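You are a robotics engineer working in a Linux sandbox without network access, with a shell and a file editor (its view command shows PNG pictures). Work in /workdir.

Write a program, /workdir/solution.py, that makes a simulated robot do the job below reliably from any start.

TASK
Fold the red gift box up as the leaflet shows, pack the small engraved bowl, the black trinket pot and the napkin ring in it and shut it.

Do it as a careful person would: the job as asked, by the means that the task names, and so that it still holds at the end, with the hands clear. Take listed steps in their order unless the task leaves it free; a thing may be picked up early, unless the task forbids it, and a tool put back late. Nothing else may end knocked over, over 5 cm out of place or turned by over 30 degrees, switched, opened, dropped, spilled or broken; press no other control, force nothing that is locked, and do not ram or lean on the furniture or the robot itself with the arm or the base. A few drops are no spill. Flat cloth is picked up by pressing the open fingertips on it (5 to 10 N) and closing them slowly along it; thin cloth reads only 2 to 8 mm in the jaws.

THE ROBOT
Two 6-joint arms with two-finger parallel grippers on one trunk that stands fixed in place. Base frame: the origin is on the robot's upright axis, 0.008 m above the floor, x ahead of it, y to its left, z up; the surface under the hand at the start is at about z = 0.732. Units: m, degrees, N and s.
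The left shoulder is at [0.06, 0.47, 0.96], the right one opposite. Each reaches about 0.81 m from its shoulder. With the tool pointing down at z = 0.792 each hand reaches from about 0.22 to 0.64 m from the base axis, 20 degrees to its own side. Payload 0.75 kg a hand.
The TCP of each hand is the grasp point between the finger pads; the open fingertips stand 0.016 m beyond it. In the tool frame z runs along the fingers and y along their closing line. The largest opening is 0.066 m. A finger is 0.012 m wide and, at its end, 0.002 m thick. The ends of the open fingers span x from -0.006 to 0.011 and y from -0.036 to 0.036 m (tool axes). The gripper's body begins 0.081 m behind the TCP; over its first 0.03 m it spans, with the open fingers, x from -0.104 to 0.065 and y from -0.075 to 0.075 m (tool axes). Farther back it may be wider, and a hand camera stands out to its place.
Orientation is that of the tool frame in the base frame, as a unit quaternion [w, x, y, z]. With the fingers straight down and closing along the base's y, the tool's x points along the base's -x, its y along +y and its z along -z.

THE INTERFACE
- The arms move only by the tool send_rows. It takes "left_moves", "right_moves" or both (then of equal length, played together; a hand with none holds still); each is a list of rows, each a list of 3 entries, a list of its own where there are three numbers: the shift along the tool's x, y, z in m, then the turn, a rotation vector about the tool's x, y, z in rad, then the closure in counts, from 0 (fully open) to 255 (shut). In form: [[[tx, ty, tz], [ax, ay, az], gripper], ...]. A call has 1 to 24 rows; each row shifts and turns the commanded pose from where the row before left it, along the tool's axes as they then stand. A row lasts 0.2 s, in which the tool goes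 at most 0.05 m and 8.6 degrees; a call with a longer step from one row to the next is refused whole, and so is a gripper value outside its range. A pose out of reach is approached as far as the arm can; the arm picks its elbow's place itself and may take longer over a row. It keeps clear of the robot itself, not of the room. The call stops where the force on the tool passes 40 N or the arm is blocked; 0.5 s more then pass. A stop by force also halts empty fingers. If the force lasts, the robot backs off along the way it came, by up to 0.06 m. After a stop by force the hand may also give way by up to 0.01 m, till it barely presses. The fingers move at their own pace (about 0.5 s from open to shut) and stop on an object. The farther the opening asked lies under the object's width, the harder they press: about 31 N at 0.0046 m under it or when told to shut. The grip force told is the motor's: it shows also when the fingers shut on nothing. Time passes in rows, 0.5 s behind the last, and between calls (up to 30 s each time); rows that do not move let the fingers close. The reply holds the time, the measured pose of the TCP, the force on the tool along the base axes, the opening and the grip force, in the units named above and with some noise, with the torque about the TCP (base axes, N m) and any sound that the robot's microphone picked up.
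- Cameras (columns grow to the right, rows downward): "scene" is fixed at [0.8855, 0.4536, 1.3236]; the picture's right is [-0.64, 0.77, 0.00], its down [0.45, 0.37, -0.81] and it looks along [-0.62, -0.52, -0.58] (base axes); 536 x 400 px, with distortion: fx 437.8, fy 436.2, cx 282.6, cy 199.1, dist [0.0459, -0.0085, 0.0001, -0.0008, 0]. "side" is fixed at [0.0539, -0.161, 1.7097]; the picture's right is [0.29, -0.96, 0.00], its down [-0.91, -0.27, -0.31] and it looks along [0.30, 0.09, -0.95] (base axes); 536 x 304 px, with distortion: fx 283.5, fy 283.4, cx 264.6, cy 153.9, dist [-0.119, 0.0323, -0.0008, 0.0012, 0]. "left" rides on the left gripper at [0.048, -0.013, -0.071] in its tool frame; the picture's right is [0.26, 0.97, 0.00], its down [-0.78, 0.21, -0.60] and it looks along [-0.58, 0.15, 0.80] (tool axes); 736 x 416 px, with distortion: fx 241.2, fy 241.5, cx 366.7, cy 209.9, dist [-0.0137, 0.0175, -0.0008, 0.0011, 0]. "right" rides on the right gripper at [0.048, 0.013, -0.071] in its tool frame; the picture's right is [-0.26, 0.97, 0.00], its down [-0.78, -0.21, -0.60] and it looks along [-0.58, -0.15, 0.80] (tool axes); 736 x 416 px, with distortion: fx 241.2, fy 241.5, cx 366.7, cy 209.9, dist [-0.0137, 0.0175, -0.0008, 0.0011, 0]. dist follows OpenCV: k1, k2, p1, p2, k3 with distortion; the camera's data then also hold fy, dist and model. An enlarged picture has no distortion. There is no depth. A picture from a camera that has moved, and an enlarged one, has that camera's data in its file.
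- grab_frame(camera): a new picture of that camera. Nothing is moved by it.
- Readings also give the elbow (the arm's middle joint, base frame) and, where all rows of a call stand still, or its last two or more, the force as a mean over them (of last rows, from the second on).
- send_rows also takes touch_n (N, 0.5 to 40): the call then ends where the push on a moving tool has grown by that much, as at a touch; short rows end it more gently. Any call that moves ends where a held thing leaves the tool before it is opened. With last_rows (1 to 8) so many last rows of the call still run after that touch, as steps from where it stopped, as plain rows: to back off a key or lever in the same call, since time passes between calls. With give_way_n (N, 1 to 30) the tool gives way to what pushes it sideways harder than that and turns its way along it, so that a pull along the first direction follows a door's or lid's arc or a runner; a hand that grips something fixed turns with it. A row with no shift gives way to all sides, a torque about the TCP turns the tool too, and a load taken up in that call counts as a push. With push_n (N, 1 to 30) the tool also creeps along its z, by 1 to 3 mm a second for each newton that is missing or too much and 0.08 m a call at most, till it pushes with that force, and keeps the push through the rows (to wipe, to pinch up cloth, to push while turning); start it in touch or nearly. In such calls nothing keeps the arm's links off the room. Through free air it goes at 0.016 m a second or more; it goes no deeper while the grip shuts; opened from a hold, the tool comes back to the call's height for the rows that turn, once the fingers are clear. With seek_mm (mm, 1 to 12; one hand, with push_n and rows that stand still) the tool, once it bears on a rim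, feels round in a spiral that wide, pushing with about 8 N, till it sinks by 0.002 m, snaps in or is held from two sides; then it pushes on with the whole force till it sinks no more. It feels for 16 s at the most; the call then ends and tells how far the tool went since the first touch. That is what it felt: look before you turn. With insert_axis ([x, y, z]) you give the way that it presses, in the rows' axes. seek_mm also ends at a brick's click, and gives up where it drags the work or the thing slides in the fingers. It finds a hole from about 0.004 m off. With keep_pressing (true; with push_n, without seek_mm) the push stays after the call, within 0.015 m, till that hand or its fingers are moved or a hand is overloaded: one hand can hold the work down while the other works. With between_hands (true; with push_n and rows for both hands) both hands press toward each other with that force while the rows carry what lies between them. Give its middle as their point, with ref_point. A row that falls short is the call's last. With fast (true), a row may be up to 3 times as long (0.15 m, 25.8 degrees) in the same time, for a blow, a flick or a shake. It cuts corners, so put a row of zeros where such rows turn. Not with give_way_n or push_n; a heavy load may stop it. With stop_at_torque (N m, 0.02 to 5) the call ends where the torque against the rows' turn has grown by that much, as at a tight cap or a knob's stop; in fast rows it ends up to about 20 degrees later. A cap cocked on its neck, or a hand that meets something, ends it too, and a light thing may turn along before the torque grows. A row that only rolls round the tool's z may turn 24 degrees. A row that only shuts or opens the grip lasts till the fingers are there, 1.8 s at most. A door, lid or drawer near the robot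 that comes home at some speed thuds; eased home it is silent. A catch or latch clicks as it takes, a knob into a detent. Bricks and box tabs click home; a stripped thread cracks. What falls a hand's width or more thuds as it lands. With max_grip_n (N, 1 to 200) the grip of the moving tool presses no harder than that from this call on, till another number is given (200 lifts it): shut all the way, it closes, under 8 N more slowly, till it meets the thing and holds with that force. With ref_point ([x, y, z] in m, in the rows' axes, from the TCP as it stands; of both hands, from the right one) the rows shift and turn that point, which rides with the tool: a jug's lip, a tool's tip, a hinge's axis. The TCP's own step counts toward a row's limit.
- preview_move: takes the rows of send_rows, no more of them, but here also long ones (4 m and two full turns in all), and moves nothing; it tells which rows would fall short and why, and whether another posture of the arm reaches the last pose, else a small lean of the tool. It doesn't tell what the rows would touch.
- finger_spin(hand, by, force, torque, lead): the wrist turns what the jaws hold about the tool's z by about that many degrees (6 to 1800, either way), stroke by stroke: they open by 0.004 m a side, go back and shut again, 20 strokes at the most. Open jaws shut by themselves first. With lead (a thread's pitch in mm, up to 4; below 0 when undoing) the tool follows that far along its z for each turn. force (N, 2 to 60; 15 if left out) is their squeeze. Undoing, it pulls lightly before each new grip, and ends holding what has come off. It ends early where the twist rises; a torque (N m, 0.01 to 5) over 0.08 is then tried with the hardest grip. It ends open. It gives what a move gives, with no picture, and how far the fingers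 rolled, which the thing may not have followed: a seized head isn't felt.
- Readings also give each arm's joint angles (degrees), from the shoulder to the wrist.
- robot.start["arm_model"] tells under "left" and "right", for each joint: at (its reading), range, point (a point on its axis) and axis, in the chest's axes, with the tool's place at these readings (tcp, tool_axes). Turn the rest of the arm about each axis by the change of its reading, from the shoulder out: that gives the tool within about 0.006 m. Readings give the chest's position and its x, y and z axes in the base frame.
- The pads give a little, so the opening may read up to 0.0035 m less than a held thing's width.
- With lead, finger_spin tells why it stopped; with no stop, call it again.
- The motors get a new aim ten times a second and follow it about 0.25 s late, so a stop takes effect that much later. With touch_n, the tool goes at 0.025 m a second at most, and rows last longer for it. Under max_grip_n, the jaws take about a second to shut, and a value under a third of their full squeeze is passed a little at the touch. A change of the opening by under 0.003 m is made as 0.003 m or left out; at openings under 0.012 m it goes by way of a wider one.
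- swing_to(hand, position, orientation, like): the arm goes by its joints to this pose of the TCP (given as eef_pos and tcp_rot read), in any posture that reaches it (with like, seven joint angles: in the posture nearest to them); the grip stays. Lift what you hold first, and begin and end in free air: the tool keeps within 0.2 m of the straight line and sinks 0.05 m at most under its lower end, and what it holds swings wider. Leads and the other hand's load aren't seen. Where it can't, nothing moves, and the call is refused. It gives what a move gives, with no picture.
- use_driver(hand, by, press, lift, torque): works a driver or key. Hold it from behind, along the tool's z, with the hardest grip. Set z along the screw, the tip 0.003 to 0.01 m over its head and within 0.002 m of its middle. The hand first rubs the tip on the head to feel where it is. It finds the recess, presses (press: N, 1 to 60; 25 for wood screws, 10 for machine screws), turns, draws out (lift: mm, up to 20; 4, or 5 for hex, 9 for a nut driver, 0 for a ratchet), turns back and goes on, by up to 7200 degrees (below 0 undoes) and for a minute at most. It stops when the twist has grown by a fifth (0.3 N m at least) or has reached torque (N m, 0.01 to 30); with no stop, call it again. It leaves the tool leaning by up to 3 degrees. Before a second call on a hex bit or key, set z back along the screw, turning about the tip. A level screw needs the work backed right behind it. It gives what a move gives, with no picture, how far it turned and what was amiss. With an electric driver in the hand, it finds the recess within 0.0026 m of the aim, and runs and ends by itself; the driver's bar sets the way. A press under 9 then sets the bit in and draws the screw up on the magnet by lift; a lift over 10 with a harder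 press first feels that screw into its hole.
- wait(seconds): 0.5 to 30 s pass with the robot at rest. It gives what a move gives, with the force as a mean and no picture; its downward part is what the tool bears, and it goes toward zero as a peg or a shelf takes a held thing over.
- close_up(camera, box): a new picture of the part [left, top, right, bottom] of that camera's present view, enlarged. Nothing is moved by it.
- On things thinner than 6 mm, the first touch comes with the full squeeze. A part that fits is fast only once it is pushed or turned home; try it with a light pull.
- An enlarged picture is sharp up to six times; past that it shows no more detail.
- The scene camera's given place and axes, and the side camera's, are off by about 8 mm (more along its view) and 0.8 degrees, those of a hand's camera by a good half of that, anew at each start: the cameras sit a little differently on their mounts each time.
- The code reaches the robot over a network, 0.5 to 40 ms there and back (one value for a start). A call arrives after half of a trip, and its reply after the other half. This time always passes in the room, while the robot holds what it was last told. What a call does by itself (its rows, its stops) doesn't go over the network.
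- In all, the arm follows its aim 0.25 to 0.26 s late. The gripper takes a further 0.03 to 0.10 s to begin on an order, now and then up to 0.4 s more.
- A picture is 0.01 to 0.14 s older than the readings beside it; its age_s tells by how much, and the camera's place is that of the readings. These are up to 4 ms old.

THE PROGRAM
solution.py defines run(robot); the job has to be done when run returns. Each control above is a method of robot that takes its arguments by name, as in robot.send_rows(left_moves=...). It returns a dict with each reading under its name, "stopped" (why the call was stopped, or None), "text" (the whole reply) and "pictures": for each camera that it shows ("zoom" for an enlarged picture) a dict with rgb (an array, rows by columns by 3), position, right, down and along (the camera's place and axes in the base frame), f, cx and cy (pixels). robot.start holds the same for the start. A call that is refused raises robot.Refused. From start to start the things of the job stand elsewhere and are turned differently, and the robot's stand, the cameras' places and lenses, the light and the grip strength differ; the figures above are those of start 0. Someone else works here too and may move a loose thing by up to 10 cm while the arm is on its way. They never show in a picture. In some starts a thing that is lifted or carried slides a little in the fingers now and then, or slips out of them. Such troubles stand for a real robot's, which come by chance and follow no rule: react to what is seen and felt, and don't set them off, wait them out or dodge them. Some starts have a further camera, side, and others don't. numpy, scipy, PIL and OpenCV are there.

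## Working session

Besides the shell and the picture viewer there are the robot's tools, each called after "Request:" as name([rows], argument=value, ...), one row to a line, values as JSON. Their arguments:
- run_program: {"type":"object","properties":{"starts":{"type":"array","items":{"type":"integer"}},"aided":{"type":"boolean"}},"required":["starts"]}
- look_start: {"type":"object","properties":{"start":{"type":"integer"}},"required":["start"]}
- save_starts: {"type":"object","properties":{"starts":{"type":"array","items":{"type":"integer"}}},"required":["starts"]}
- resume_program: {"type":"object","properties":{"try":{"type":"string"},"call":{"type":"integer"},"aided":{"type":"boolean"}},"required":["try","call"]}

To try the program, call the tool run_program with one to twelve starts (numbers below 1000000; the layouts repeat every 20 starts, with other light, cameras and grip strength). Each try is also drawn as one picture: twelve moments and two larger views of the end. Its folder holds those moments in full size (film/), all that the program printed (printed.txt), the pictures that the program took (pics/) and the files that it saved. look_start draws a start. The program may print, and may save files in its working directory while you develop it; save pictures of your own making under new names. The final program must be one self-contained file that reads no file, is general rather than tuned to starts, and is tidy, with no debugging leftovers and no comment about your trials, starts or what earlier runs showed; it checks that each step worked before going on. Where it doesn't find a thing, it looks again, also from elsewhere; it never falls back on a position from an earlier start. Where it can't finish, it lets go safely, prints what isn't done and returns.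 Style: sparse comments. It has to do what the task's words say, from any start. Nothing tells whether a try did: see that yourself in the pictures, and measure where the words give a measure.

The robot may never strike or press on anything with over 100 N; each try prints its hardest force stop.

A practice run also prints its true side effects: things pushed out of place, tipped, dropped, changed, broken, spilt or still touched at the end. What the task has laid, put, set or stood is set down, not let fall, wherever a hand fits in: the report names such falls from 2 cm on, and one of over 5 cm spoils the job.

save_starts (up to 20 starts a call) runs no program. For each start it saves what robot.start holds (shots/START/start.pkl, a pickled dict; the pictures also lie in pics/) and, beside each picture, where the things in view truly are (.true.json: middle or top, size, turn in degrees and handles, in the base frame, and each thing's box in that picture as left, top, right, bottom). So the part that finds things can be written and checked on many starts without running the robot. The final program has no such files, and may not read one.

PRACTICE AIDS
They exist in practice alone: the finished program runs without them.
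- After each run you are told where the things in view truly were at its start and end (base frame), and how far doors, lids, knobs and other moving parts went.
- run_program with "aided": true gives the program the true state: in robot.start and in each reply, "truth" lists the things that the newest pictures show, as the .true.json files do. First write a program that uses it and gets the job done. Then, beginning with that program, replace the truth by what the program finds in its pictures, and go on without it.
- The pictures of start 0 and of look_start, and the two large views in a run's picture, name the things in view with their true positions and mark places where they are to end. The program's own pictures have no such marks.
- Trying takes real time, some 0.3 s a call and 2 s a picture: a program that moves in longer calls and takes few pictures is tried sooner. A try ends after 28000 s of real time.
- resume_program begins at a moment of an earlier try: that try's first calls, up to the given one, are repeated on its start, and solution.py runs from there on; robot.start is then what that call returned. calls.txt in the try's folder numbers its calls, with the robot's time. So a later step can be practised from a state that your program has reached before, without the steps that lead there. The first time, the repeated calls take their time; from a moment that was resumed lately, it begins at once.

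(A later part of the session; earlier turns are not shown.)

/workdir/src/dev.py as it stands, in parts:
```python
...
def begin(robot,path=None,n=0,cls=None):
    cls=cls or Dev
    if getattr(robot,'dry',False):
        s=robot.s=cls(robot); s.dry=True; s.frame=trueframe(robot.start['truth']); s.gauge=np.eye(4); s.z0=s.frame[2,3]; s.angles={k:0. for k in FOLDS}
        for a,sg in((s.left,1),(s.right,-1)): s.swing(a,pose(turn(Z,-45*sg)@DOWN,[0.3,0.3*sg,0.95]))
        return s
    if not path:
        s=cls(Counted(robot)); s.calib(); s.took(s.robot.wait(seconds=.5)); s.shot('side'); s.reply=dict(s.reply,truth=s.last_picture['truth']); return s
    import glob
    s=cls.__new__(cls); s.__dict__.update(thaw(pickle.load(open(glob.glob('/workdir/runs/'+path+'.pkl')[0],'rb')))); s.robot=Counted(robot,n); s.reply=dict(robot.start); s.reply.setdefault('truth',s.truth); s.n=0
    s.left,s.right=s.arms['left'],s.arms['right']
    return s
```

```bash
cd /workdir && cat src/e_track.py src/g_hands.py tools/dry.py
```

```text
from d_arm import *  # BUILD-DROP


ANCESTRY = np.zeros((len(NAMES), len(FOLDS)))
for _i, _k in enumerate(NAMES):
    while _k != "floor":
        ANCESTRY[_i, FOLDS.index(_k)] = 1
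        _k = PANELS[_k][0]


def first_hit(poses, origin, points):
    """For the ray to each point, where it first meets the card (1 at the point itself, inf if nowhere)."""
    nearest = np.full(len(points), np.inf)
    for k, T in poses.items():
        o, d = apply(inv(T), origin), (points - origin) @ T[:3, :3]
        s = (math.copysign(CARD / 2, o[2]) - o[2]) / (d[:, 2] + 1e-12)
        flat = o[:2] + s[:, None] * d[:, :2]
        hit = (s > 0) & inside(PANELS[k][3], flat)
        if k == "floor":
            hit &= ~(inside(SLOTS[0], flat) | inside(SLOTS[1], flat))
        nearest[hit] = np.minimum(nearest[hit], s[hit])
    return nearest


class Shot:
    def __init__(self, picture, camera, arm=None):
        self.view, self.camera, self.arm = View(picture), camera, arm
        if arm:
            self.q = arm.chain.ik(self.view.read @ inv(arm.nominal_mount), arm.q)[0]
        view = self.view
        dull = (view.redness < 0.35 * view.smooth[..., 0]) & (view.smooth.max(2) < 90) | (view.smooth.max(2) < 60)
        dark = cv2.morphologyEx(dull.astype(np.uint8), cv2.MORPH_OPEN, np.ones((9, 9), np.uint8))
        self.hidden = cv2.dilate(dark, np.ones((5, 5), np.uint8)).astype(np.float32)


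def find_edges(shot, cam, poses, reach):
    """Match the visible cut edges with red borders in the picture, up to `reach` pixels off."""
    view, eye = shot.view, cam[:3, 3]
    T = np.array([poses[k] for k in NAMES])[CUT_OWNER]
    mid = np.einsum("nij,nj->ni", T[:, :3, :3], CUT_POINT) + T[:, :3, 3]
    out = np.einsum("nij,nj->ni", T[:, :3, :3], CUT_NORMAL)
    facing = ((eye - mid) * T[:, :3, 2]).sum(1) / np.linalg.norm(eye - mid, axis=1)
    local = CUT_POINT + np.outer(np.sign(facing) * CARD / 2, Z)
    P = mid + T[:, :3, 2] * local[:, 2:]
    to_cam = inv(cam)
    seen = apply(to_cam, P)
    px = view.pixels(seen)
    ok = view.within(px) & (seen[:, 2] > 0.03) & (np.abs(facing) > 0.1)
    owner, local, P, out, px, T, depth = (a[ok] for a in (CUT_OWNER, local, P, out, px, T, seen[:, 2]))
    if len(P) == 0:
        return owner, local, px, px, 0
    tangent = view.pixels(apply(to_cam, P + 1e-4 * np.cross(T[:, :3, 2], out))) - px
    n = np.c_[tangent[:, 1], -tangent[:, 0]] / (np.linalg.norm(tangent, axis=1)[:, None] + 1e-12)
    outward = ((view.pixels(apply(to_cam, P + 1e-4 * out)) - px) * n).sum(1) / 1e-4
    n *= np.sign(outward)[:, None]
    per_pixel = out / np.maximum(np.abs(outward), 1.0)[:, None]
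    ok = first_hit(poses, eye, P - 0.5 * per_pixel) > 1 - 0.002 / depth
    clear = np.isinf(first_hit(poses, eye, P + max(2.0, 0.5 * reach) * per_pixel))
    ray = (eye - P) / np.linalg.norm(eye - P, axis=1)[:, None]
    rim = CARD * (ray * out).sum(1) * view.f[0] / depth > 1.5
    ok &= clear | (rim & (reach <= 6))
    ok &= sample(shot.hidden, px[None])[0] < 0.5
    owner, local, px, n = owner[ok], local[ok], px[ok], n[ok]
    if len(px) == 0:
        return owner, local, px, n, 0
    s = np.arange(-reach - 1, reach + 1.01, 0.5)
    line = px[:, None] + n[:, None] * s[None, :, None]
    profile = sample(view.redness, line)
    drop = profile[:, :-4] - profile[:, 4:]
    drop[(sample(shot.hidden, line)[:, 2:-2] > 0.1) | ~view.within(line)[:, 2:-2]] = 0
    best = np.argmax(drop * (1 - 0.3 * (s[2:-2] / reach) ** 2), 1)
    i, k = np.arange(len(best)), np.clip(best, 1, drop.shape[1] - 2)
    a, b, c = drop[i, k - 1], drop[i, k], drop[i, k + 1]
    found = (b > 14) & (k == best) & (np.minimum(a, c) > 0)
    shift = s[2:-2][k] + 0.5 * np.clip(0.5 * (a - c) / (a - 2 * b + c - 1e-6), -1, 1)
    return owner[found], local[found], (px + n * shift[:, None])[found], n[found], len(px)


def edge_residuals(view, cam, poses, match):
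    """Pixel distances of the matches, their points, and the gradient with respect to each point."""
    owner, local, target, n = match[:4]
    T = np.array([poses[k] for k in NAMES])[owner]
    P = np.einsum("nij,nj->ni", T[:, :3, :3], local) + T[:, :3, 3]
    to_cam = inv(cam)
    r = ((view.pixels(apply(to_cam, P)) - target) * n).sum(1)
    g = np.array([((view.pixels(apply(to_cam, P + 1e-5 * e)) - target) * n).sum(1) - r for e in np.eye(3)]).T / 1e-5
    return r, P, g


def by_motion(P, g, T):
    """Change of the residuals as their points move by a twist in the frame T."""
    return np.c_[g @ T[:3, :3], np.cross(P - T[:3, 3], g) @ T[:3, :3]]


def by_turns(P, g, points, axes):
    return np.einsum("nji,ni->nj", np.cross(axes[None], P[:, None] - points[None]), g) * math.pi / 180


def robust(r, floor=0.5):
    scale = max(floor, 1.5 * np.median(np.abs(r)))
    return 1 / (scale * (1 + (r / (1.5 * scale)) ** 2)) ** 2


def fit_fingers(view, arm):
    """The camera's place on the hand, from the outline of the open fingers: a twist and its information matrix."""
    lines = [((7.5, 1.85, 16), (0.2, 0.445, -1), (1, 0.5, 0.4), 3, 30), ((7.5, 0, 16), (-1, 0, 0), (0, -1, 1), 2, 8),
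             ((-2.5, 0, 16), (-0.34, 0.1, -1), (-1, -1, 0.2), 3, 30)]
    rows = np.array([[(np.array(p) + t * np.array(d)) / 1000 + arm.width / 2 * Y, d, out]
                     for p, d, out, a, b in lines for t in np.linspace(a, b, 10)])
    P, along, out = np.moveaxis(np.vstack([rows, rows * [1, -1, 1]]), 1, 0)
    x, prior = np.zeros(6), np.eye(6) / 0.005 ** 2
    for reach in (35, 25, 15, 8, 4, 3):
        cam = arm.nominal_mount @ twist(x)
        px, ahead, beside, *moved = (view.pixels(apply(inv(cam), P + 1e-5 * d)) for d in (0, along, out, X, Y, Z))
        n = (ahead - px)[:, ::-1] * [1, -1]
        n *= (np.sign(((beside - px) * n).sum(1)) / np.linalg.norm(n, axis=1))[:, None]
        s = np.arange(-reach - 1, reach + 1.01, 0.25)
        profile = sample(view.smooth[..., 0], px[:, None] + n[:, None] * s[None, :, None])
        rise = profile[:, 8:] - profile[:, :-8]
        best = (rise / (profile[:, :-8] + 20) if reach > 6 else rise).argmax(1)
        ok = rise[np.arange(len(best)), best] > 12
        r = -s[4:-4][best][ok]
        J = -by_motion(P, np.array([((m - px) * n).sum(1) for m in moved]).T / 1e-5, cam)[ok]
        step = np.zeros(6)
        for _ in range(8):
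            w = robust(r + J @ step, 0.3)
            H = J.T @ (J * w[:, None]) + prior
            step = -np.linalg.solve(H, J.T @ (w * r) + prior @ x)
        x += step
    return x, np.linalg.inv(np.linalg.inv(H) * 4 + np.diag([2e-4] * 3 + [5e-4] * 3) ** 2)


def calibrate(shots, arms, frame, fixed, reaches=(40, 30, 20, 12, 8, 5, 3, 3, 2)):
    """Fit the flat blank's place, the joints' offsets and the cameras' mounts to all the shots at once."""
    spread = [0.05, 0.05, 0.03, 1e-4, 1e-4, 0.3]
    first = {}
    for name in [*HANDS, *fixed]:
        first[name] = len(spread)
        spread += [0.02] * 6 + [0.7, 0.6, 0.7, 2.5, 2.0, 2.0] if name in HANDS else [0.01] * 3 + [0.012] * 3
    spread = np.array(spread)
    x = np.zeros(len(spread))
    for hand, arm in arms.items():
        mount = inv(arm.nominal_mount) @ arm.mount
        x[first[hand]:first[hand] + 12] = np.r_[mount[:3, 3], rotvec(mount[:3, :3]), arm.offsets]
    for name, T in fixed.items():
        x[first[name]:first[name] + 6] = np.r_[T[:3, 3], rotvec(T[:3, :3])]
    slack = np.diag(1 / np.array([3e-4] * 3 + [1e-3] * 3) ** 2)

    def camera(shot):
        i = first[shot.camera]
        if not shot.arm:
            return shot.view.read @ twist(x[i:i + 6]), None, None
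        T, points, axes = shot.arm.chain.links(shot.q + x[i + 6:i + 12])
        return T @ shot.arm.nominal_mount @ twist(x[i:i + 6]), points, axes

    for reach in reaches:
        poses = panel_poses(frame @ twist(x[:6]), {})
        matches = [find_edges(shot, camera(shot)[0], poses, reach) for shot in shots]
        for _ in range(3):
            poses = panel_poses(frame @ twist(x[:6]), {})
            H, b, errors = np.diag(1 / spread ** 2), x / spread ** 2, []
            for hand, arm in arms.items():
                own, (mount, sure) = slice(first[hand], first[hand] + 6), arm.seen_mount
                H[own, own] += sure
                b[own] += sure @ (x[own] - mount)
            for shot, match in zip(shots, matches):
                if len(match[0]) < 20:
                    errors.append(np.inf)
                    continue
                cam, points, axes = camera(shot)
                r, P, g = edge_residuals(shot.view, cam, poses, match)
                i, J = first[shot.camera], np.zeros((len(r), len(x)))
                J[:, :6] = by_motion(P, g, poses["floor"])
                J[:, i:i + 6] = own = -by_motion(P, g, cam)
                if shot.arm:
                    J[:, i + 6:i + 12] = -by_turns(P, g, points, axes)
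                w = robust(r) / 3
                link = J.T @ (own * w[:, None]) @ np.linalg.inv(own.T @ (own * w[:, None]) + slack)
                H += J.T @ (J * w[:, None]) - link @ own.T @ (J * w[:, None])
                b += J.T @ (w * r) - link @ own.T @ (w * r)
                errors.append(np.median(np.abs(r)))
            x -= np.linalg.solve(H, b)
    for hand, arm in arms.items():
        i = first[hand]
        arm.mount, arm.offsets = arm.nominal_mount @ twist(x[i:i + 6]), x[i + 6:i + 12].copy()
    for name in fixed:
        fixed[name] = twist(x[first[name]:first[name] + 6])
    return frame @ twist(x[:6]), np.array(errors)
from e_track import *  # BUILD-DROP


def mm(*p):
    return np.array(p, float) / 1000


def leaning(dx, dy):
    """Direction of the fingers when the hand leans toward +x by dx and toward +y by dy degrees."""
    return -unit([math.tan(math.radians(dx)), math.tan(math.radians(dy)), 1])


def shifted(T, by):
    return pose(None, by) @ T


def tip_corners(T, opening):
    return apply(T, [[x, y * opening / 2, TIP[2]] for x in (-0.0025, 0.0075) for y in (1, -1)])


class Hands(Mover):
    """Moves that touch the box. `frame` and `angles` say where it lies and how it is folded."""

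    def side(self, arm):
        return 1 if arm is self.left else -1

    def other(self, arm):
        return self.right if arm is self.left else self.left

    def height(self, arm):
        """Of the lowest fingertip corner above the middle of the floor's card."""
        return tip_corners(arm.pose, arm.width)[:, 2].min() - self.frame[2, 3]

    def tool(self, tip, lean, jaw, offset=0.0):
        """A hand's pose from figures in the box's frame; `tip` places the lowest corner of a fingertip."""
        T = tool(tip, leaning(*lean), jaw, offset)
        return self.frame @ shifted(T, 0.005 * T[:3, 0] * np.clip(10 * T[2, 0], -1, 1))

    def push(self, *force):
        return self.frame[:3, :3] @ np.array(force, float)

    def travel(self, arm, T, opening=None, clear=0.09):
        """Rise to `clear` above the table, cross over, and come down on T."""
        def raised(P):
            return shifted(P, Z * max(0.0, self.frame[2, 3] + clear - tip_corners(P, OPEN)[:, 2].min()))
        a, b = raised(arm.goal), raised(T)
        first = arm.joints(a)[0]
        ends = [arm.joints(b, np.r_[first[:3], 0, 70, roll]) for roll in (-120, 0, 120)]
        last = min(ends, key=lambda end: (not end[1], abs(end[0][5] - first[5])))[0]
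        count = math.ceil(max(gap(a, b)[0] / 0.04, np.abs(last - first).max() / 6, 1))
        steps = [Step(a, speed=0.03, force=np.zeros(3))]
        for s in np.arange(1, count + 1) / count:
            R = arm.chain.fk(first + s * (last - first) + arm.offsets)[:3, :3]
            wrist = (1 - s) * apply(a, -WRIST * Z) + s * apply(b, -WRIST * Z)
            steps.append(Step(pose(R, wrist + WRIST * R[:, 2]), opening, speed=0.045))
        self.go(arm, *steps, Step(T, speed=0.02), Step())

    def park(self, arm):
        s = self.side(arm)
        self.travel(arm, tool([0.3, 0.33 * s, self.frame[2, 3] + 0.2], -Z, -s * X), clear=0.15)

    def land(self, arm, level, force):
        """Lower the fingertip onto what lies at `level` and press on it."""
        goal = shifted(arm.goal, Z * (self.frame[2, 3] + level - tip_corners(arm.goal, arm.opening)[:, 2].min()))
        self.go(arm, Step(goal, speed=0.004), Step(force=-0.5 * force * Z), Step(force=-force * Z), Step())
        for extra in (3, 6, 9):
            if self.height(arm) < level + 0.0012:
                break
            self.go(arm, Step(force=-(force + extra) * Z))

    def hold(self, arm, point, lean, force=18):
        """Pin the card to the table with the shut fingers."""
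        self.travel(arm, self.tool(mm(*point, 12), lean, -self.side(arm) * X), 0.0)
        self.land(arm, CARD / 2, force)
        arm.weight = arm.press.copy()

    def lifting(self, arm):
        """Steps that take the force off where the hand stands, so that it drags nothing, and lift it."""
        return [Step(arm.pose, force=0.4 * arm.press * Z), Step(shifted(arm.pose, 0.004 * Z), force=np.zeros(3)),
                Step(shifted(arm.pose, 0.02 * Z), speed=0.008)]

    def let_go(self, arm):
        self.go(arm, *self.lifting(arm))

    def reaching(self, arm, tips, least=0):
        """Poses of the shut hand on these points, leaning toward its shoulder as far as the farthest needs."""
        home = unit((arm.shoulder - np.mean(tips, 0)) * [1, 1, 0])
        for lean in range(least, 46, 3):
            along = -turn(np.cross(Z, home), lean) @ Z
            poses = [tool(tip, along, -self.side(arm) * X) for tip in tips]
            poses = [shifted(T, 0.005 * T[:3, 0] * np.clip(10 * T[2, 0], -1, 1)) for T in poses]
            if all(np.linalg.norm(apply(T, -WRIST * Z) - arm.shoulder) < REACH for T in poses):
                break
        return poses

    def drag(self, goal):
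        """Slide the card to `goal` under the fingertips of both hands."""
        ends = {}
        for arm, places in ((self.left, [(0, 220), (60, 220), (60, 112), (120, 112)]),
                            (self.right, [(0, -112), (60, -112), (120, -112)])):
            tips = [[apply(F, mm(*p, 12)) for F in (self.frame, goal)] for p in places]
            tips = next((t for t in tips if min(t[0][0], t[1][0]) > 0.3), tips[-1])
            ends[arm] = self.reaching(arm, tips)
            self.travel(arm, ends[arm][0], 0.0)
        for arm in ends:
            self.land(arm, CARD / 2, 8)
        plans = {}
        for arm, (a, b) in ends.items():
            way = b[:3, 3] - a[:3, 3]
            plans[arm] = [Step(force=arm.press + 2 * way / max(0.02, np.linalg.norm(way))),
                          Step(shifted(arm.goal, way), speed=0.008), Step()]
        self.play(plans)
        self.note("drag", *ends)
        self.play({arm: self.lifting(arm) for arm in ends})
        self.frame = goal

    def braced(self, arm, steps):
        """Run one hand's steps while the other, which holds the card, meets their sideways force."""
        holder = self.other(arm)
        counter = [Step(force=None if s.force is None else holder.weight - 0.7 * s.force * [1, 1, 0]) for s in steps]
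        self.play({arm: steps, holder: counter})

    def lift_flap(self, arm, name, across, length, top=45, lean=0):
        """Catch the edge of a flap that lies flat with one fingertip, and raise it by friction."""
        _, hinge, axis, _ = PANELS[name]
        out = np.cross(Z, axis)
        jaw = self.jaw_for(arm, out)

        def at(radius, angle, up=0.0):
            tip = hinge + across * np.abs(axis) + radius * (turn(axis, angle) @ out) + (up - 0.001) * Z
            return self.tool(tip, 5 * out[:2] + lean * np.abs(axis[:2]), jaw, OPEN / 2 * (jaw @ out))

        def inward(angle):
            return -7 * self.push(*turn(axis, angle) @ out)

        self.travel(arm, at(length + 0.005, 0, 0.01), OPEN)
        self.land(arm, -CARD / 2, 3)
        self.braced(arm, [Step(at(length, 0, -0.001), force=inward(0) + 0.7 * arm.press, speed=0.001), Step()])
        self.note("edge", arm)
        self.braced(arm, [Step(at(length, a), force=inward(a), speed=0.004) for a in np.linspace(0, top, 7)[1:]])
        self.note("lifted", arm)
        self.braced(arm, [Step(at(length + 0.006, top), force=np.zeros(3), speed=0.002),
                          Step(at(length + 0.014, top), speed=0.005)])
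        self.angles[name] = 0.5 * (top - 10)

    def jaw_for(self, arm, out):
        """Closing direction across a flap's edge that keeps the bulky side of the hand from the other hand."""
        return -self.side(arm) * X if abs(out[0]) > 0.5 else Y

    def sweep_flap(self, arm, name, across, length, start, top, lean=0, strength=5):
        """Push a flap that stands at `start` degrees from outside with one finger's pad, up and over to `top`."""
        _, hinge, axis, _ = PANELS[name]
        out = np.cross(Z, axis)
        jaw, lean = self.jaw_for(arm, out), 5 * out[:2] + lean * np.abs(axis[:2])

        def at(angle, off=0.0):
            R = turn(axis, angle)
            edge = R @ (length * out - (CARD / 2 + off) * Z)
            tip = edge - 0.01 * R @ out if angle > 80 else edge - 0.01 * Z
            tip[2] = max(tip[2], 0.001)
            return self.tool(hinge + across * np.abs(axis) + tip, lean, jaw, OPEN / 2 * (jaw @ out))

        self.travel(arm, shifted(at(start), 0.01 * self.push(*out)), OPEN, clear=max(0.07, length + 0.02))
        angles = np.linspace(start, top, math.ceil((top - start) / 10) + 1)
        self.braced(arm, [Step(at(a), force=strength * a / 140 * self.push(*turn(axis, a) @ Z) * [1, 1, a > 90],
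                               speed=0.006) for a in angles] + [Step()])
        self.angles[name] = 85
        return [at(a, 0.002) for a in angles[::-1]]
"dry run of solution.py against a perfect robot; prints clearances per call group"
import sys,json,glob,pickle,traceback; sys.path.insert(0,'/workdir/tools')
import numpy as np
from scipy.spatial import cKDTree
from scipy.spatial.transform import Rotation
G={'__name__':'sol'}; exec(compile(open('/workdir/solution.py').read(),'solution.py','exec'),G)
for k in 'pose apply inv turn X Y Z PANELS NAMES panel_poses inside Failed'.split(): globals()[k]=G[k]
def layout(n):
    d={}
    for f in sorted(glob.glob(f'/workdir/shots/{n}/pics/*.true.json')):
        for t in json.load(open(f))['things']: d.setdefault(t['name'],t)
    return d
def boxpts(x,y,z,st=8):
    g=np.stack(np.meshgrid(*[np.linspace(a,b,max(2,int((b-a)/st)+1)) for a,b in(x,y,z)],indexing='ij'),-1); m=np.ones(g.shape[:3],bool); m[1:-1,1:-1,1:-1]=0; return g[m]/1000
BODY=np.vstack([boxpts((-20,20),(-75,75),(-111,-81)),boxpts((-104,-55),(-22,22),(-130,-88)),boxpts((-60,-20),(-22,22),(-130,-110)),boxpts((35,65),(-28,28),(-95,-65)),boxpts((-30,30),(-30,30),(-220,-111))])
FING=np.array([[x,y,16-d] for d in np.r_[0:45:3,45:98:6] for e in[min(d,45)] for x in np.linspace(-2.5-.34*e,7.5+.2*e,4) for y in(.1*e,1.85+.445*e)])/1000
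def fingers(w): f=FING+[0,w/2,0]; return np.vstack([f,f*[1,-1,1]])
def panelpts(k):
    o=PANELS[k][3]; lo,hi=o.min(0),o.max(0); g=np.stack(np.meshgrid(np.arange(lo[0],hi[0],.005),np.arange(lo[1],hi[1],.005)),-1).reshape(-1,2); g=g[inside(o,g)]
    e=np.vstack([np.linspace(a,b,int(np.linalg.norm(b-a)/.003)+2) for a,b in zip(o,np.roll(o,-1,0))]); g=np.vstack([g,e]); return np.c_[g,np.zeros(len(g))]
PP={k:panelpts(k) for k in NAMES}
class Mock:
    class Refused(Exception): pass
    def __init__(m,n):
        m.start=pickle.load(open(f'/workdir/shots/{n}/start.pkl','rb')); m.lay=layout(n); m.start['truth']=list(m.lay.values()); m.log={}; m.dry=True; m.rows=0
    def reply(m):
        r={'stopped':None,'text':'','truth':[],'pictures':{}}
        for h,a in m.s.arms.items():
            T=a.chain.fk(a.aim); x,y,z,w=Rotation.from_matrix(T[:3,:3]).as_quat(); q=np.zeros(7); q[a.chain.real]=a.aim
            r.update({h+'_eef_pos':T[:3,3],h+'_tcp_rot':[w,x,y,z],h+'_joint angles':q,h+'_width':max(a.opening,getattr(a,'dry_width',0)),h+'_force':[0,0,0],h+'_grip_force':0})
        return r
    def send_rows(m,**k): m.rows+=max(len(v) for n,v in k.items() if n.endswith('moves')); return m.reply()
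    def wait(m,**k): return m.reply()
    def swing_to(m,hand,like,**k):
        a=m.s.arms[hand]; a.aim=np.array(like)[a.chain.real]; return m.reply()
    def check(m):
        s=m.s; st=[f.name for f in traceback.extract_stack() if f.filename=='solution.py']; fr=[f for f in traceback.extract_stack() if f.filename=='solution.py']
        i=max(j for j,f in enumerate(fr) if f.name not in('lead_to','play','go','braced','travel','land','park','let_go','<listcomp>','<dictcomp>'))
        tag=(getattr(s,'phase',''),fr[i].name,fr[i+1].name if fr[i+1].name in('travel','park') else '')
        L=m.log.setdefault(tag,{}); P={}
        def rec(k,v): L[k]=min(L.get(k,9),v)
        ps=panel_poses(s.frame,s.angles); card=cKDTree(np.vstack([apply(ps[k],PP[k]) for k in NAMES]))
        for h,a in s.arms.items():
            T,pts,_=a.chain.links(a.aim); b=apply(T,BODY); f=apply(T,fingers(a.opening)); P[h]=np.vstack([b,f]); o=np.maximum(P[h]-[.165,9,.83],0)
            rec(h[0]+'plate',np.linalg.norm(o,axis=1).min()); rec(h[0]+'body',min(card.query(b)[0].min(),b[:,2].min()-s.frame[2,3])); rec(h[0]+'fing',card.query(f)[0].min())
            rec(h[0]+'reach',.59-np.linalg.norm(pts[4]-pts[1])); rec(h[0]+'roll',(175-np.abs(a.aim[[3,5]]).max())/1000); rec(h[0]+'pitch',abs(a.aim[4])/1000)
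            rec(h[0]+'xmax',-(P[h][:,0]-.36*(P[h][:,2]-s.frame[2,3])).max())
        rec('hands',cKDTree(P['left']).query(P['right'])[0].min())
def dry(n,show=True):
    m=Mock(n); orig=G['Arm'].lead_to; cnt=[0]
    def hook(a,T,f):
        r=orig(a,T,f); cnt[0]+=1
        if show and cnt[0]%3==0: m.check()
        return r
    G['Arm'].lead_to=hook
    try: G['run'](m)
    except Exception: print(n,traceback.format_exc()[-900:])
    G['Arm'].lead_to=orig
    lim={'plate':30,'body':25,'reach':22,'roll':12,'pitch':15,'ands':30}
    for tag,L in m.log.items():
        out=' '.join(f'{k}={abs(v)*1000:.0f}' if 'xmax' in k else f'{k}={v*1000:.0f}' for k,v in L.items() if v*1000<lim.get(k[1:],-540 if 'xmax' in k else 5 if tag[2] else -1))
        if out: print(n,*tag,':',out)
    print(n,'rows',m.rows)
if __name__=='__main__':
    for n in eval(sys.argv[1]): dry(n,len(sys.argv)<3)
```

```bash
cd /workdir && sed -i "s/if getattr(robot,'dry',False):/if getattr(robot,'dry',False) is True:/" src/dev.py && ./b [11]
```

```text
dwell 5 -1
dwell 10 -1
dwell 30 -1
dwell 30 -1
11  run park : rfing=2
11  lift_flap travel : lplate=29 rfing=2
11  lift_flap  : lplate=25
11  sweep_flap travel : rfing=2
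11  sweep_flap  : lplate=27 hands=19
11  run  : hands=20
11 rows 376
```

Request:
run_program(starts=[11], aided=true)

```text
start 11: the program ran to its end; ended at 219 s after 71 calls; force stops 0; side effects: none; picture: runs/032_start11/film.png
truly, at the start (base frame, m): red gift box middle [0.422, 0.003, 0.742], turned -14.0 degrees; small engraved bowl middle [0.322, -0.313, 0.752], turned -149.0 degrees; red gift box inside top [0.422, 0.005, 0.744], turned -14.0 degrees; black trinket pot middle [0.232, -0.185, 0.752], turned -84.0 degrees; napkin ring middle [0.5, -0.292, 0.753], turned -84.0 degrees; red gift box left side middle [0.303, 0.034, 0.742], turned to 0.0 degrees (shut 90.0, open 0.0); red gift box left front ear middle [0.275, -0.075, 0.742], turned to -0.0 degrees (shut 90.0, open 0.0); red gift box inner wall middle [0.379, -0.164, 0.742], turned to -0.0 degrees (shut 90.0, open 0.0); red gift box left back ear middle [0.331, 0.143, 0.742], turned to 0.0 degrees (shut 90.0, open 0.0); red gift box front wall middle [0.394, -0.106, 0.742], turned to -0.0 degrees (shut 90.0, open 0.0); red gift box wall top middle [0.387, -0.135, 0.742], turned to -0.0 degrees (shut 90.0, open 0.0); red gift box back wall middle [0.45, 0.113, 0.742], turned to -0.0 degrees (shut 90.0, open 0.0); red gift box left lid wing middle [0.368, 0.249, 0.742], turned to 0.0 degrees (shut 90.0, open 0.0); red gift box right front ear middle [0.513, -0.136, 0.742], turned to -0.0 degrees (shut 90.0, open 0.0); red gift box right side middle [0.541, -0.027, 0.742], turned to 0.0 degrees (shut 90.0, open 0.0); red gift box lid middle [0.477, 0.218, 0.742], turned to 0.0 degrees (shut 90.0, open 0.0)
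truly, at the end (base frame, m): red gift box middle [0.409, 0.061, 0.742], turned -6.0 degrees; small engraved bowl middle [0.322, -0.313, 0.752], turned -149.0 degrees; red gift box inside top [0.409, 0.063, 0.744], turned -6.0 degrees; black trinket pot middle [0.232, -0.185, 0.752], turned -84.0 degrees; napkin ring middle [0.5, -0.292, 0.753], turned -84.0 degrees; red gift box left lid wing middle [0.319, 0.296, 0.742], turned to 0.0 degrees (shut 90.0, open 0.0); red gift box lid middle [0.431, 0.281, 0.742], turned to 0.0 degrees (shut 90.0, open 0.0); red gift box left back ear middle [0.298, 0.185, 0.742], turned to 0.0 degrees (shut 90.0, open 0.0); red gift box lid flap middle [0.441, 0.384, 0.742], turned to 0.0 degrees (shut 90.0, open 0.0); red gift box back wall middle [0.42, 0.174, 0.742], turned to -0.0 degrees (shut 90.0, open 0.0); red gift box inner wall middle [0.392, -0.111, 0.742], turned to -0.0 degrees (shut 90.0, open 0.0); red gift box right lid wing middle [0.543, 0.273, 0.742], turned to 0.0 degrees (shut 90.0, open 0.0); red gift box left side middle [0.286, 0.073, 0.742], turned to 0.1 degrees (shut 90.0, open 0.0); red gift box wall top middle [0.395, -0.081, 0.742], turned to 0.1 degrees (shut 90.0, open 0.0); red gift box left front ear middle [0.275, -0.039, 0.742], turned to 0.0 degrees (shut 90.0, open 0.0); red gift box right back ear middle [0.543, 0.161, 0.742], turned to 0.0 degrees (shut 90.0, open 0.0)
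truly, parts that move: red gift box left side turns from 90 (shut) to 0 (open) degrees: 0 at the start, 0 to 0.1 on the way, 0.1 at the end; red gift box left front ear turns from 90 (shut) to 0 (open) degrees: -0 at the start, -0 to -0 on the way, 0 at the end; red gift box inner wall turns from 90 (shut) to 0 (open) degrees: -0 at the start, -0 to -0 on the way, -0 at the end; red gift box left back ear turns from 90 (shut) to 0 (open) degrees: 0 at the start, 0 to 0 on the way, 0 at the end; red gift box front wall turns from 90 (shut) to 0 (open) degrees: -0 at the start, -0 to -0 on the way, 0 at the end; red gift box wall top turns from 90 (shut) to 0 (open) degrees: -0 at the start, -0 to 0.1 on the way, 0.1 at the end; red gift box back wall turns from 90 (shut) to 0 (open) degrees: -0 at the start, -0 to -0 on the way, -0 at the end; red gift box left lid wing turns from 90 (shut) to 0 (open) degrees: 0 at the start, 0 to 0 on the way, 0 at the end
cal [3. 5. 4. 5. 1. 3. 3. 3. 4. 3. 4. 3.] [425.9   4.6 741.4] [-1.1 -0.  -0.1  2.4  0.1 -2.7] [ 0.5 -0.3  0.5 -0.3 -2.5  0.2]
drag  l tip[-99.4 273.4  2.4] err[-3.8 1.5 0.8] F[ 0.4 0.7 -8. ] w0.0 r tip[-11.3 -52.6  2.4] err[ 4. -2.4 0.8] F[-1.  2.4 -5. ] w0.0 |  box[409, 62, 742] y-5 t0
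moved  |  box[409, 63, 742] y-5 t0
KEEP a 41
hold  r tip[ 42.3 -51.2  4.8] err[ 2.3 -0.6 0.9] F[ 0.7  1.5 -16.4] w0.0 |  box[409, 63, 742] y-5 t0
edge  l tip[-150.7  32.  -1.4] err[-1.1 1.5 0.6] F[ 7.3 -1.2 -3.5] w65.9 |  box[409, 62, 742] y-5 t0
lifted  l tip[-127.8  33.2  35.2] err[ 6.2 3.1 -1.1] F[-0.9 1.3 8.5] w65.9 |  box[409, 61, 742] y-6 t0
set  |  box[409, 61, 742] y-6 t0
top  l tip[-57.9 33.8 19.3] err[ 2.  3.9 -3.7] F[ 0.9 -0.2 2.7] w65.9 r tip[ 41.9 -51.  4.6] err[ 1.2 -3.1 0.7] F[ 1.2  5.9 -19.8] w0.0 |  box[409, 61, 742] y-6 t0
back0  |  box[409, 61, 742] y-6 t0
dwell 5 0.0
back5  |  box[409, 61, 742] y-6 t0
dwell 10 0.0
back10  |  box[409, 61, 742] y-6 t0
dwell 30 0.0
back30  |  box[409, 61, 742] y-6 t0
dwell 30 0.1
back30  |  box[409, 61, 742] y-6 t0
end  |  box[409, 61, 742] y-6 t0
KEEP b 71
```

View /workdir/runs/032_start11/film.png

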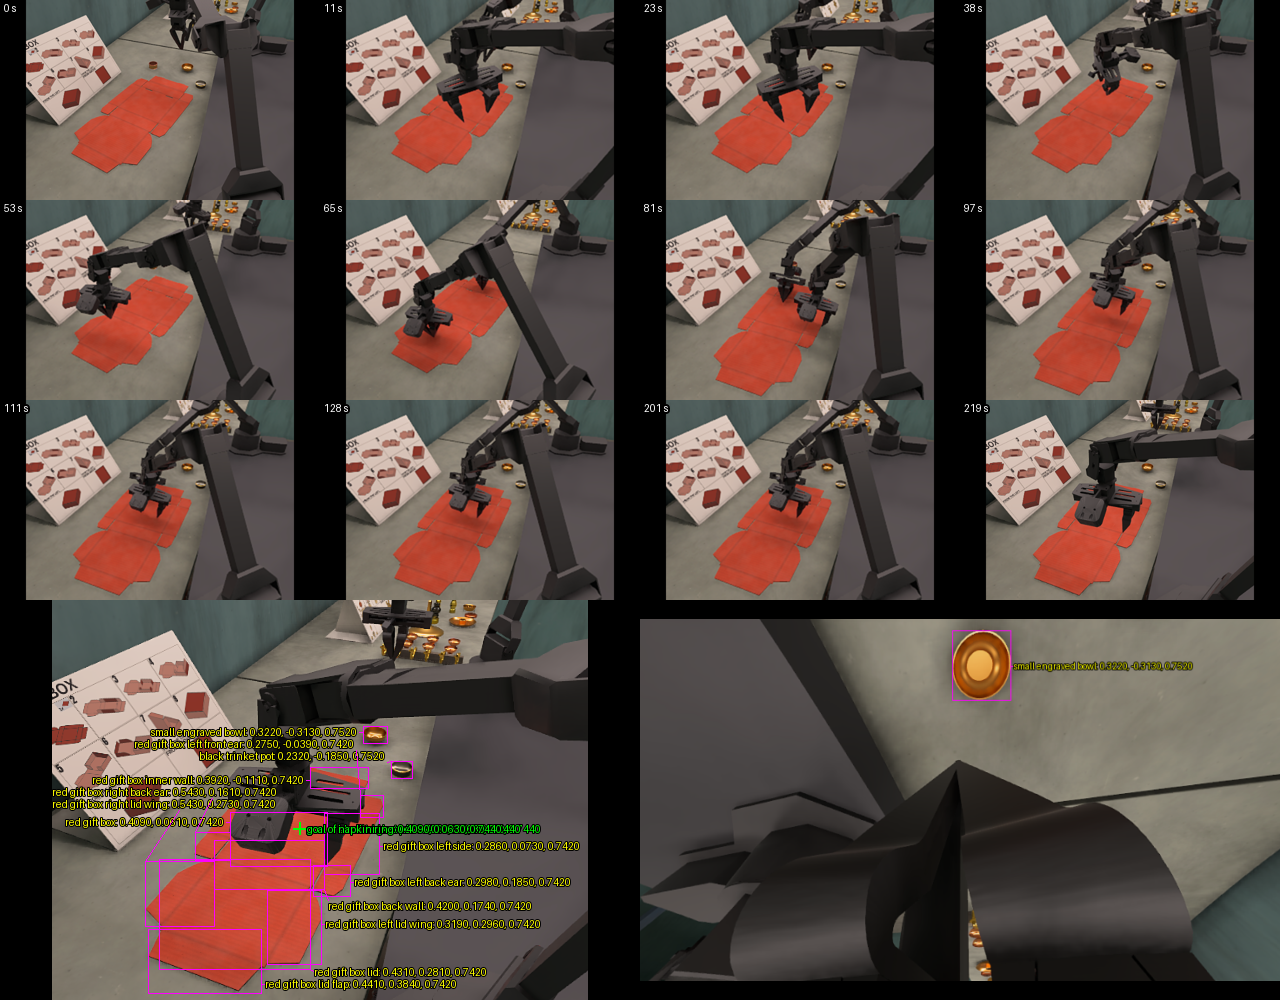

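```bash
cd /workdir && ls runs/032_start11 runs/032_start11/film; cat runs/032_start11/calls.txt | tail -40 | cut -c1-150; cat tools/mont.py
```

```text
runs/032_start11:
a.pkl
b.pkl
calls.txt
film
film.png
pics
printed.txt
s000.jpg
s001.jpg
solution.py

runs/032_start11/film:
00_0s.png
01_11s.png
02_23s.png
03_38s.png
04_53s.png
05_65s.png
06_81s.png
07_97s.png
08_111s.png
09_128s.png
10_201s.png
11_219s.png
32 47.4 s grab_frame
33 52.8 s send_rows
34 54.4 s send_rows
35 59.7 s send_rows
36 61.7 s send_rows
37 63.4 s send_rows
38 65.1 s send_rows
39 68.9 s send_rows
40 70.4 s send_rows
41 73.2 s send_rows
42 76.4 s send_rows
43 78.1 s send_rows
44 81.5 s send_rows
45 83.2 s send_rows
46 85.2 s send_rows
47 88.1 s send_rows
48 89.7 s send_rows
49 91.6 s send_rows
50 97.0 s send_rows
51 99.1 s send_rows
52 99.1 s close_up
53 102.1 s send_rows
54 105.4 s send_rows
55 110.9 s wait
56 113.9 s send_rows
57 117.0 s send_rows
58 127.6 s wait
59 130.5 s send_rows
60 133.8 s send_rows
61 164.3 s wait
62 167.3 s send_rows
63 170.5 s send_rows
64 201.0 s wait
65 204.0 s send_rows
66 207.2 s send_rows
67 210.1 s send_rows
68 210.1 s close_up
69 213.3 s send_rows
70 214.8 s send_rows
71 219.0 s send_rows
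import sys,glob,cv2,numpy as np
d=sorted(glob.glob('/workdir/runs/*'))[-1] if len(sys.argv)<2 or sys.argv[1]=='-' else glob.glob('/workdir/runs/'+sys.argv[1]+'*')[0]
fs=sorted(glob.glob(d+'/s[0-9]*.jpg'))
if len(sys.argv)>2 and sys.argv[2]!='-': fs=[fs[i] for i in eval('np.r_['+sys.argv[2]+']') if i<len(fs)]
cols=int(sys.argv[3]) if len(sys.argv)>3 else 3
W=int(sys.argv[4]) if len(sys.argv)>4 else 480
H=max(int(W*cv2.imread(f).shape[0]/cv2.imread(f).shape[1]) for f in fs); ims=[]
for f in fs:
    im=cv2.imread(f); k=min(W/im.shape[1],H/im.shape[0]); im=cv2.resize(im,None,fx=k,fy=k,interpolation=cv2.INTER_AREA)[:H,:W]
    ims.append(cv2.copyMakeBorder(im,0,H-im.shape[0],0,W-im.shape[1],0))
ims+=[ims[0]*0]*(-len(ims)%cols)
cv2.imwrite('/tmp/a.png',np.vstack([np.hstack(ims[i:i+cols]) for i in range(0,len(ims),cols)])); print(d,len(fs))
```

```bash
cd /workdir && awk '/^def run|^def lift|^def hold|^def sl|^def edge/{p=1} p' runs/028*/solution.py | tail -60; cat runs/028*/printed.txt | head -50
```

```text
        s.frame,err=calibrate(shots,s.arms,s.frame,{})
        print('cal',np.round(err*10),s.frame[:3,3]*1000,s.left.offsets,s.right.offsets)
        print('mounts',[((inv(a.nominal_mount)@a.mount)[:3,3]*1000,a.seen_mount[0][:3]*1000) for a in s.arms.values()])
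    def resync(s,*arms):
        for a in arms:
            a.command=read_pose(s.reply,a.hand); a.aim=a.q.copy(); a.lead=np.zeros(6); a.press=np.zeros(3)
    def home(s,*arms):
        for a in arms or (s.left,s.right):
            sg=1 if a is s.left else -1
            s.swing(a,pose(turn(Z,-45*sg)@DOWN,[0.3,0.3*sg,0.98]))
def mm(*p): return np.array(p,float)/1000
def lean(dx,dy):
    "direction of the fingers when the hand leans toward +x by dx and toward +y by dy degrees"
    return -unit([math.tan(math.radians(dx)),math.tan(math.radians(dy)),1])
def low(T,off):
    "shift so that the lowest corner of the tip takes the place of its middle"
    T=T.copy(); T[:3,3]+=T[:3,0]*0.005*np.sign(T[2,0])*min(1,abs(T[2,0])*10); return T
def lowest(s,a):
    P=inv(s.frame)@a.pose; w=a.width/2
    return apply(P,[[x,y,.016] for x in(.0075,-.0025) for y in(w,-w)])[:,2].min()
def land(s,a,z0,extra=0.003):
    "lower the goal until the tip stays put near height z0"
    hs=[lowest(s,a)]; still=0
    for i in range(20):
        s.go(a,Step(pose(None,-Z*(0.0015 if hs[-1]<z0+.004 else hs[-1]-z0-.002))@a.goal)); hs.append(lowest(s,a))
        still=still+.0015 if hs[-2]-hs[-1]<.0003 and hs[-1]<z0+.002 else 0
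        if still>=extra-1e-9: break
    print('land',np.array(hs)*1000,a.force)
def retrue(s):
    "follow the box by the truth"
    if not hasattr(s,'gauge'): s.gauge=inv(trueframe(s.robot.start['truth']))@s.frame
    if '' in tdict(s.reply['truth']): s.frame=trueframe(s.reply['truth'])@s.gauge
def tipsnap(s,a,tag,side=1,half=62):
    px=View(s.robot.start['pictures'][a.hand]).pixels(apply(inv(a.mount),[[.0025,side*a.width/2,.016]]))[0]; h=half*416/736
    sh=s.shot(a.hand,[int(px[0]-half),int(px[1]-h),int(px[0]+half),int(px[1]+h)]); im=np.clip(255*(sh.view.rgb[...,::-1]/255.)**.7,0,255).astype('uint8').copy()
    cv2.putText(im,str(tag),(5,32),0,1.1,(0,255,255),2); cv2.imwrite(f's{s.n:03d}.jpg',im); s.n+=1

def ang(s,k):
    T=tdict(s.reply.get('truth') or []); n=[a for a,b in SHORT.items() if b==k][0]
    return T[n]['now'] if n in T else -1


def run(robot):
    s=Dev(robot); s.calib(); L,R=s.left,s.right; L.side=1; retrue(s)
    H=lambda z:s.B(low(tool(mm(-55,30,z),lean(-10,-28),-X),0))
    s.go(R,Step(H(80),opening=0),H(10)); land(s,R,.0016,.0015); s.go(R,Step(force=[0,0,-22]),Step()); s.say('hold',R); retrue(s)
    def F(r,th,dz=0,w=OPEN,tilt=5,dx=0):
        p=mm(96.5+r*math.cos(math.radians(th))+dx,30,r*math.sin(math.radians(th))-1.+dz)
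        return s.B(tool(p,lean(tilt,0),X,w/2))
    for f in (5,8,11):
        retrue(s)
        s.go(L,Step(F(57,0,40),opening=OPEN,force=[0,0,0]),F(57,0,10)); s.say('air',L); land(s,L,-.0012); s.say('down',L)
        s.play({L:[Step(pose(None,-X*.004)@L.goal,force=[-f,0,0],speed=.001),Step()],R:[Step(force=[f*.6,0,-22]),Step()]}); s.say(f,L,R); retrue(s)
        for th in(2,4,6,8,9):
            s.go(L,Step(F(53,th),speed=.002)); s.say(th,L)
        for i in range(3): s.took(robot.wait(seconds=5)); print(ang(s,'fS'),end=' ')
        for g in np.arange(f-1,-1,-1):
            if ang(s,'fS')<2: break
            s.go(L,Step(force=[-g,0,0])); s.say(f'g{g}',L)
        s.play({L:[Step(F(60,9),force=[0,0,0]),Step(F(60,0,30))],R:[Step(force=[0,0,-22])]})
cal [3. 3. 5. 5. 2. 6. 3. 5. 5. 5. 3. 5.] [384.7 120.9 737.7] [ 0.7  0.1 -0.  -0.2 -2.   1.2] [-1.7  0.3 -0.1  1.9  1.8 -1.3]
mounts [(array([-4.4, -3.3, -3.6]), array([-3.8, -3.2, -3.4])), (array([ 4.7, -2.1, -5. ]), array([ 5.1, -2.2, -4.8]))]
land [9.8 3.5 3.5] [-3.3 -9.   2.1]
hold  r tip[-58.5 30.9  3.4] err[-3.4 -3.5 -1.2] F[ 1.2  2.2 -19. ] w0.0 |  box[379, 120, 739] y-1 t0
air  l tip[149.5 32.2  5.5] err[-3.9 2.2 -3. ] F[ 1.6 -1.5 -4.9] w65.9 |  box[379, 120, 739] y-1 t0
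land [ 5.5  1.4  0.5 -0.9 -1.  -0.9] [-10.9   7.9   6.1]
down  l tip[150.6 31.7 -0.8] err[-2.7 1.6 1.2] F[ 1.8 -1.8 -5. ] w65.6 |  box[379, 120, 739] y-1 t0
5  l tip[148.5 28.8  0.6] err[-0.9 -1.2 2.4] F[-3.7 -1. -7.1] w65.9 r tip[-57.  33.4  3.3] err[-4. -4.1 -1.3] F[ 5.2  5.7 -22.3] w0.0 | fS=2 box[379, 120, 739] y-1 t0
2  l tip[148.1 29.1  3. ] err[-1.3 -0.9 2.3] F[-5.5 0.9 1. ] w65.9 | fS=4 box[379, 120, 739] y-1 t0
4  l tip[147.9 29.1  4.6] err[-1.4 -0.9 2.1] F[-5.  0.7 -2.4] w65.9 | fS=6 box[379, 120, 739] y0 t0
6  l tip[147.8 29.3  6.3] err[-1.4 -0.7 1.9] F[-5.3 0.6 -0.6] w65.9 | fS=8 box[379, 120, 739] y0 t0
8  l tip[147.5 29.3  7.7] err[-1.4 -0.7 1.5] F[-5.  0.3 -3. ] w65.9 | fS=9 box[378, 120, 739] y0 t0
9  l tip[147.4 29.5  8.4] err[-1.3 -0.5 1.3] F[-5.1 0.4 -2.5] w65.9 | fS=10 box[378, 120, 739] y0 t0
10.1 10.1 10.1 g4  l tip[146.8 30.1  8.4] err[-1.9 0.1 1.5] F[-3.2 -0.6 -6.1] w65.9 | fS=10 box[378, 120, 739] y0 t0
g3  l tip[146.8 30.2  8.8] err[-1.9 0.2 1.9] F[-2.1 -0.7 -6. ] w65.9 | fS=11 box[378, 120, 739] y0 t0
g2  l tip[144.9 28.5  8.1] err[-3.9 -1.6 1.1] F[-1.2 -0.1 0. ] w65.9 |  box[378, 120, 739] y0 t0
air  l tip[153.2 29.5  9.7] err[-0.2 -0.5 0.8] F[ 0.8 -1.3 -11.8] w65.9 |  box[378, 120, 739] y0 t0
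land [ 9.7  2.1 -0.7 -0.7 -0.8] [-2.8  3.3  5.7]
down  l tip[153.2 29.4 -0.8] err[-0.2 -0.5 3.6] F[ 1.4 -1.5 -9.5] w65.8 |  box[378, 120, 739] y0 t0
8  l tip[147.8 28.2 -0.8] err[-1.6 -1.7 3.9] F[-5.9 -0.9 -9.7] w65.9 r tip[-57.1 33.7  3.2] err[-5.7 -4.6 -1.4] F[ 9.3 11.7 -28.7] w0.0 |  box[377, 120, 739] y0 t0
2  l tip[148.4 29.2  5.9] err[-1.1 -0.7 5.4] F[-6.9 -0.6 -7.6] w66.1 | fS=7 box[377, 120, 739] y0 t0
4  l tip[148.1 29.6  7.1] err[-1.3 -0.4 4.7] F[-7. -0.3 -6.8] w66.1 | fS=9 box[377, 120, 739] y0 t0
6  l tip[147.6 29.7  8.4] err[-1.6 -0.3 4.2] F[-6.5 -0.8 -9.7] w66.1 | fS=10 box[377, 120, 739] y0 t0
8  l tip[147.3 30.  9.8] err[-1.6 -0.  3.8] F[-6.7 -0.7 -8.9] w65.9 | fS=12 box[377, 120, 739] y0 t0
9  l tip[147.3 30.1 10.2] err[-1.6 0.1 3.4] F[ -6.5 -1. -10.9] w66.1 | fS=12 box[377, 120, 739] y0 t0
12.1 12.1 12.1 g7  l tip[146.3 30.9 10.5] err[-2.4 0.7 3.7] F[-5.5 -0.7 -5.8] w65.9 | fS=12 box[376, 121, 739] y1 t0
g6  l tip[146.3 31.  10.5] err[-2.4 0.7 3.7] F[-4.3 -1.1 -7.2] w65.9 | fS=12 box[376, 121, 739] y1 t0
g5  l tip[146.4 31.  10.5] err[-2.3 0.7 3.7] F[-3.3 -1.2 -7.6] w65.9 | fS=12 box[376, 121, 739] y1 t0
g4  l tip[146.5 30.8 10.6] err[-2.3 0.7 3.7] F[-2.6 -0.8 -5.4] w65.9 | fS=12 box[376, 121, 739] y1 t0
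g3  l tip[146.6 30.7 10.6] err[-2.2 0.6 3.7] F[-1.6 -0.9 -6.1] w65.9 | fS=12 box[376, 121, 739] y1 t0
g2  l tip[144.2 27.6 10. ] err[-4.5 -2.5 3.1] F[-0.1 -0.7 -4.8] w65.9 |  box[376, 121, 739] y1 t0
air  l tip[154.  29.1 11. ] err[ 0.5 -1.  1.9] F[ 0.5 -0.7 -9.5] w65.9 |  box[376, 121, 739] y1 t0
land [11. -1. -1. -1.] [-5.4  4.3  6.3]
down  l tip[152.9 29.9 -1. ] err[-0.3 -0.2 3.2] F[ 1.2 -0.9 -6.4] w65.4 |  box[376, 121, 739] y1 t0
11  l tip[148.5 29.2  2.8] err[-1.1 -1.  7.2] F[-8.5 -1.5 -8.8] w66.1 r tip[-56.  34.1  3.2] err[-7.2 -4. -1.4] F[ 9.3  5.7 -21. ] w0.0 | fS=4 box[376, 121, 739] y1 t0
2  l tip[148.  29.2  7.3] err[-1.5 -0.8 6.8] F[-9.2 -0.7 -9.7] w66.1 | fS=9 box[376, 121, 739] y1 t0
4  l tip[147.9 29.4  8.6] err[-1.5 -0.6 6.3] F[ -9.1 -0.9 -11.3] w66.1 | fS=10 box[376, 121, 739] y1 t0
6  l tip[147.2 29.5 10.4] err[-2.1 -0.5 6.3] F[-9.1 -0.7 -8.7] w66.1 | fS=12 box[375, 121, 739] y1 t0
8  l tip[146.7 29.8 12.7] err[-2.3 -0.2 6.8] F[-8.9 -0.6 -8.2] w66.1 | fS=15 box[375, 121, 739] y1 t0
9  l tip[146.4 29.9 13.2] err[-2.4 -0.1 6.4] F[-8.7 -0.8 -9.7] w66.1 | fS=15 box[375, 121, 739] y1 t0
15.7 15.9 15.9 g10  l tip[145.6 30.7 13.6] err[-3.3 0.5 6.9] F[-7.1 -1.3 -9.6] w66.1 | fS=16 box[374, 121, 739] y1 t0
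g9  l tip[145.6 30.8 13.6] err[-3.3 0.6 6.9] F[-6.1 -1.3 -9.3] w66.1 | fS=16 box[374, 121, 739] y1 t0
g8  l tip[145.5 30.8 13.5] err[-3.3 0.6 6.8] F[-5.1 -1.2 -9.3] w65.9 | fS=16 box[374, 122, 739] y1 t0
g7  l tip[145.7 30.8 13.1] err[-3.  0.5 6.3] F[-4.6 -0.9 -6.8] w65.9 | fS=15 box[374, 122, 739] y1 t0
g6  l tip[145.7 30.7 13. ] err[-3.  0.4 6.2] F[-3.6 -0.9 -7. ] w65.9 | fS=15 box[374, 122, 739] y1 t0
g5  l tip[145.6 30.6 13.1] err[-3.1 0.4 6.3] F[-2.5 -1.5 -7. ] w65.9 | fS=15 box[374, 122, 739] y1 t0
g4  l tip[145.6 30.6 13.1] err[-3.1 0.4 6.3] F[-1.5 -1.5 -7. ] w65.9 | fS=15 box[374, 122, 739] y1 t0
g3  l tip[142.9 27.1 12.5] err[-5.9 -2.9 5.7] F[-0.3 -0.4 -1.6] w65.9 | fS=4 box[374, 121, 739] y1 t0
g2  l tip[142.4 26.6 12.4] err[-6.3 -3.4 5.6] F[ 0.7 -0.2 -1. ] w65.9 | fS=4 box[374, 121, 739] y1 t0
g1  l tip[143.1 27.5 12.4] err[-5.7 -2.4 5.4] F[ 1.5 -1.1 -1.1] w65.9 | fS=4 box[375, 121, 739] y1 t0
```

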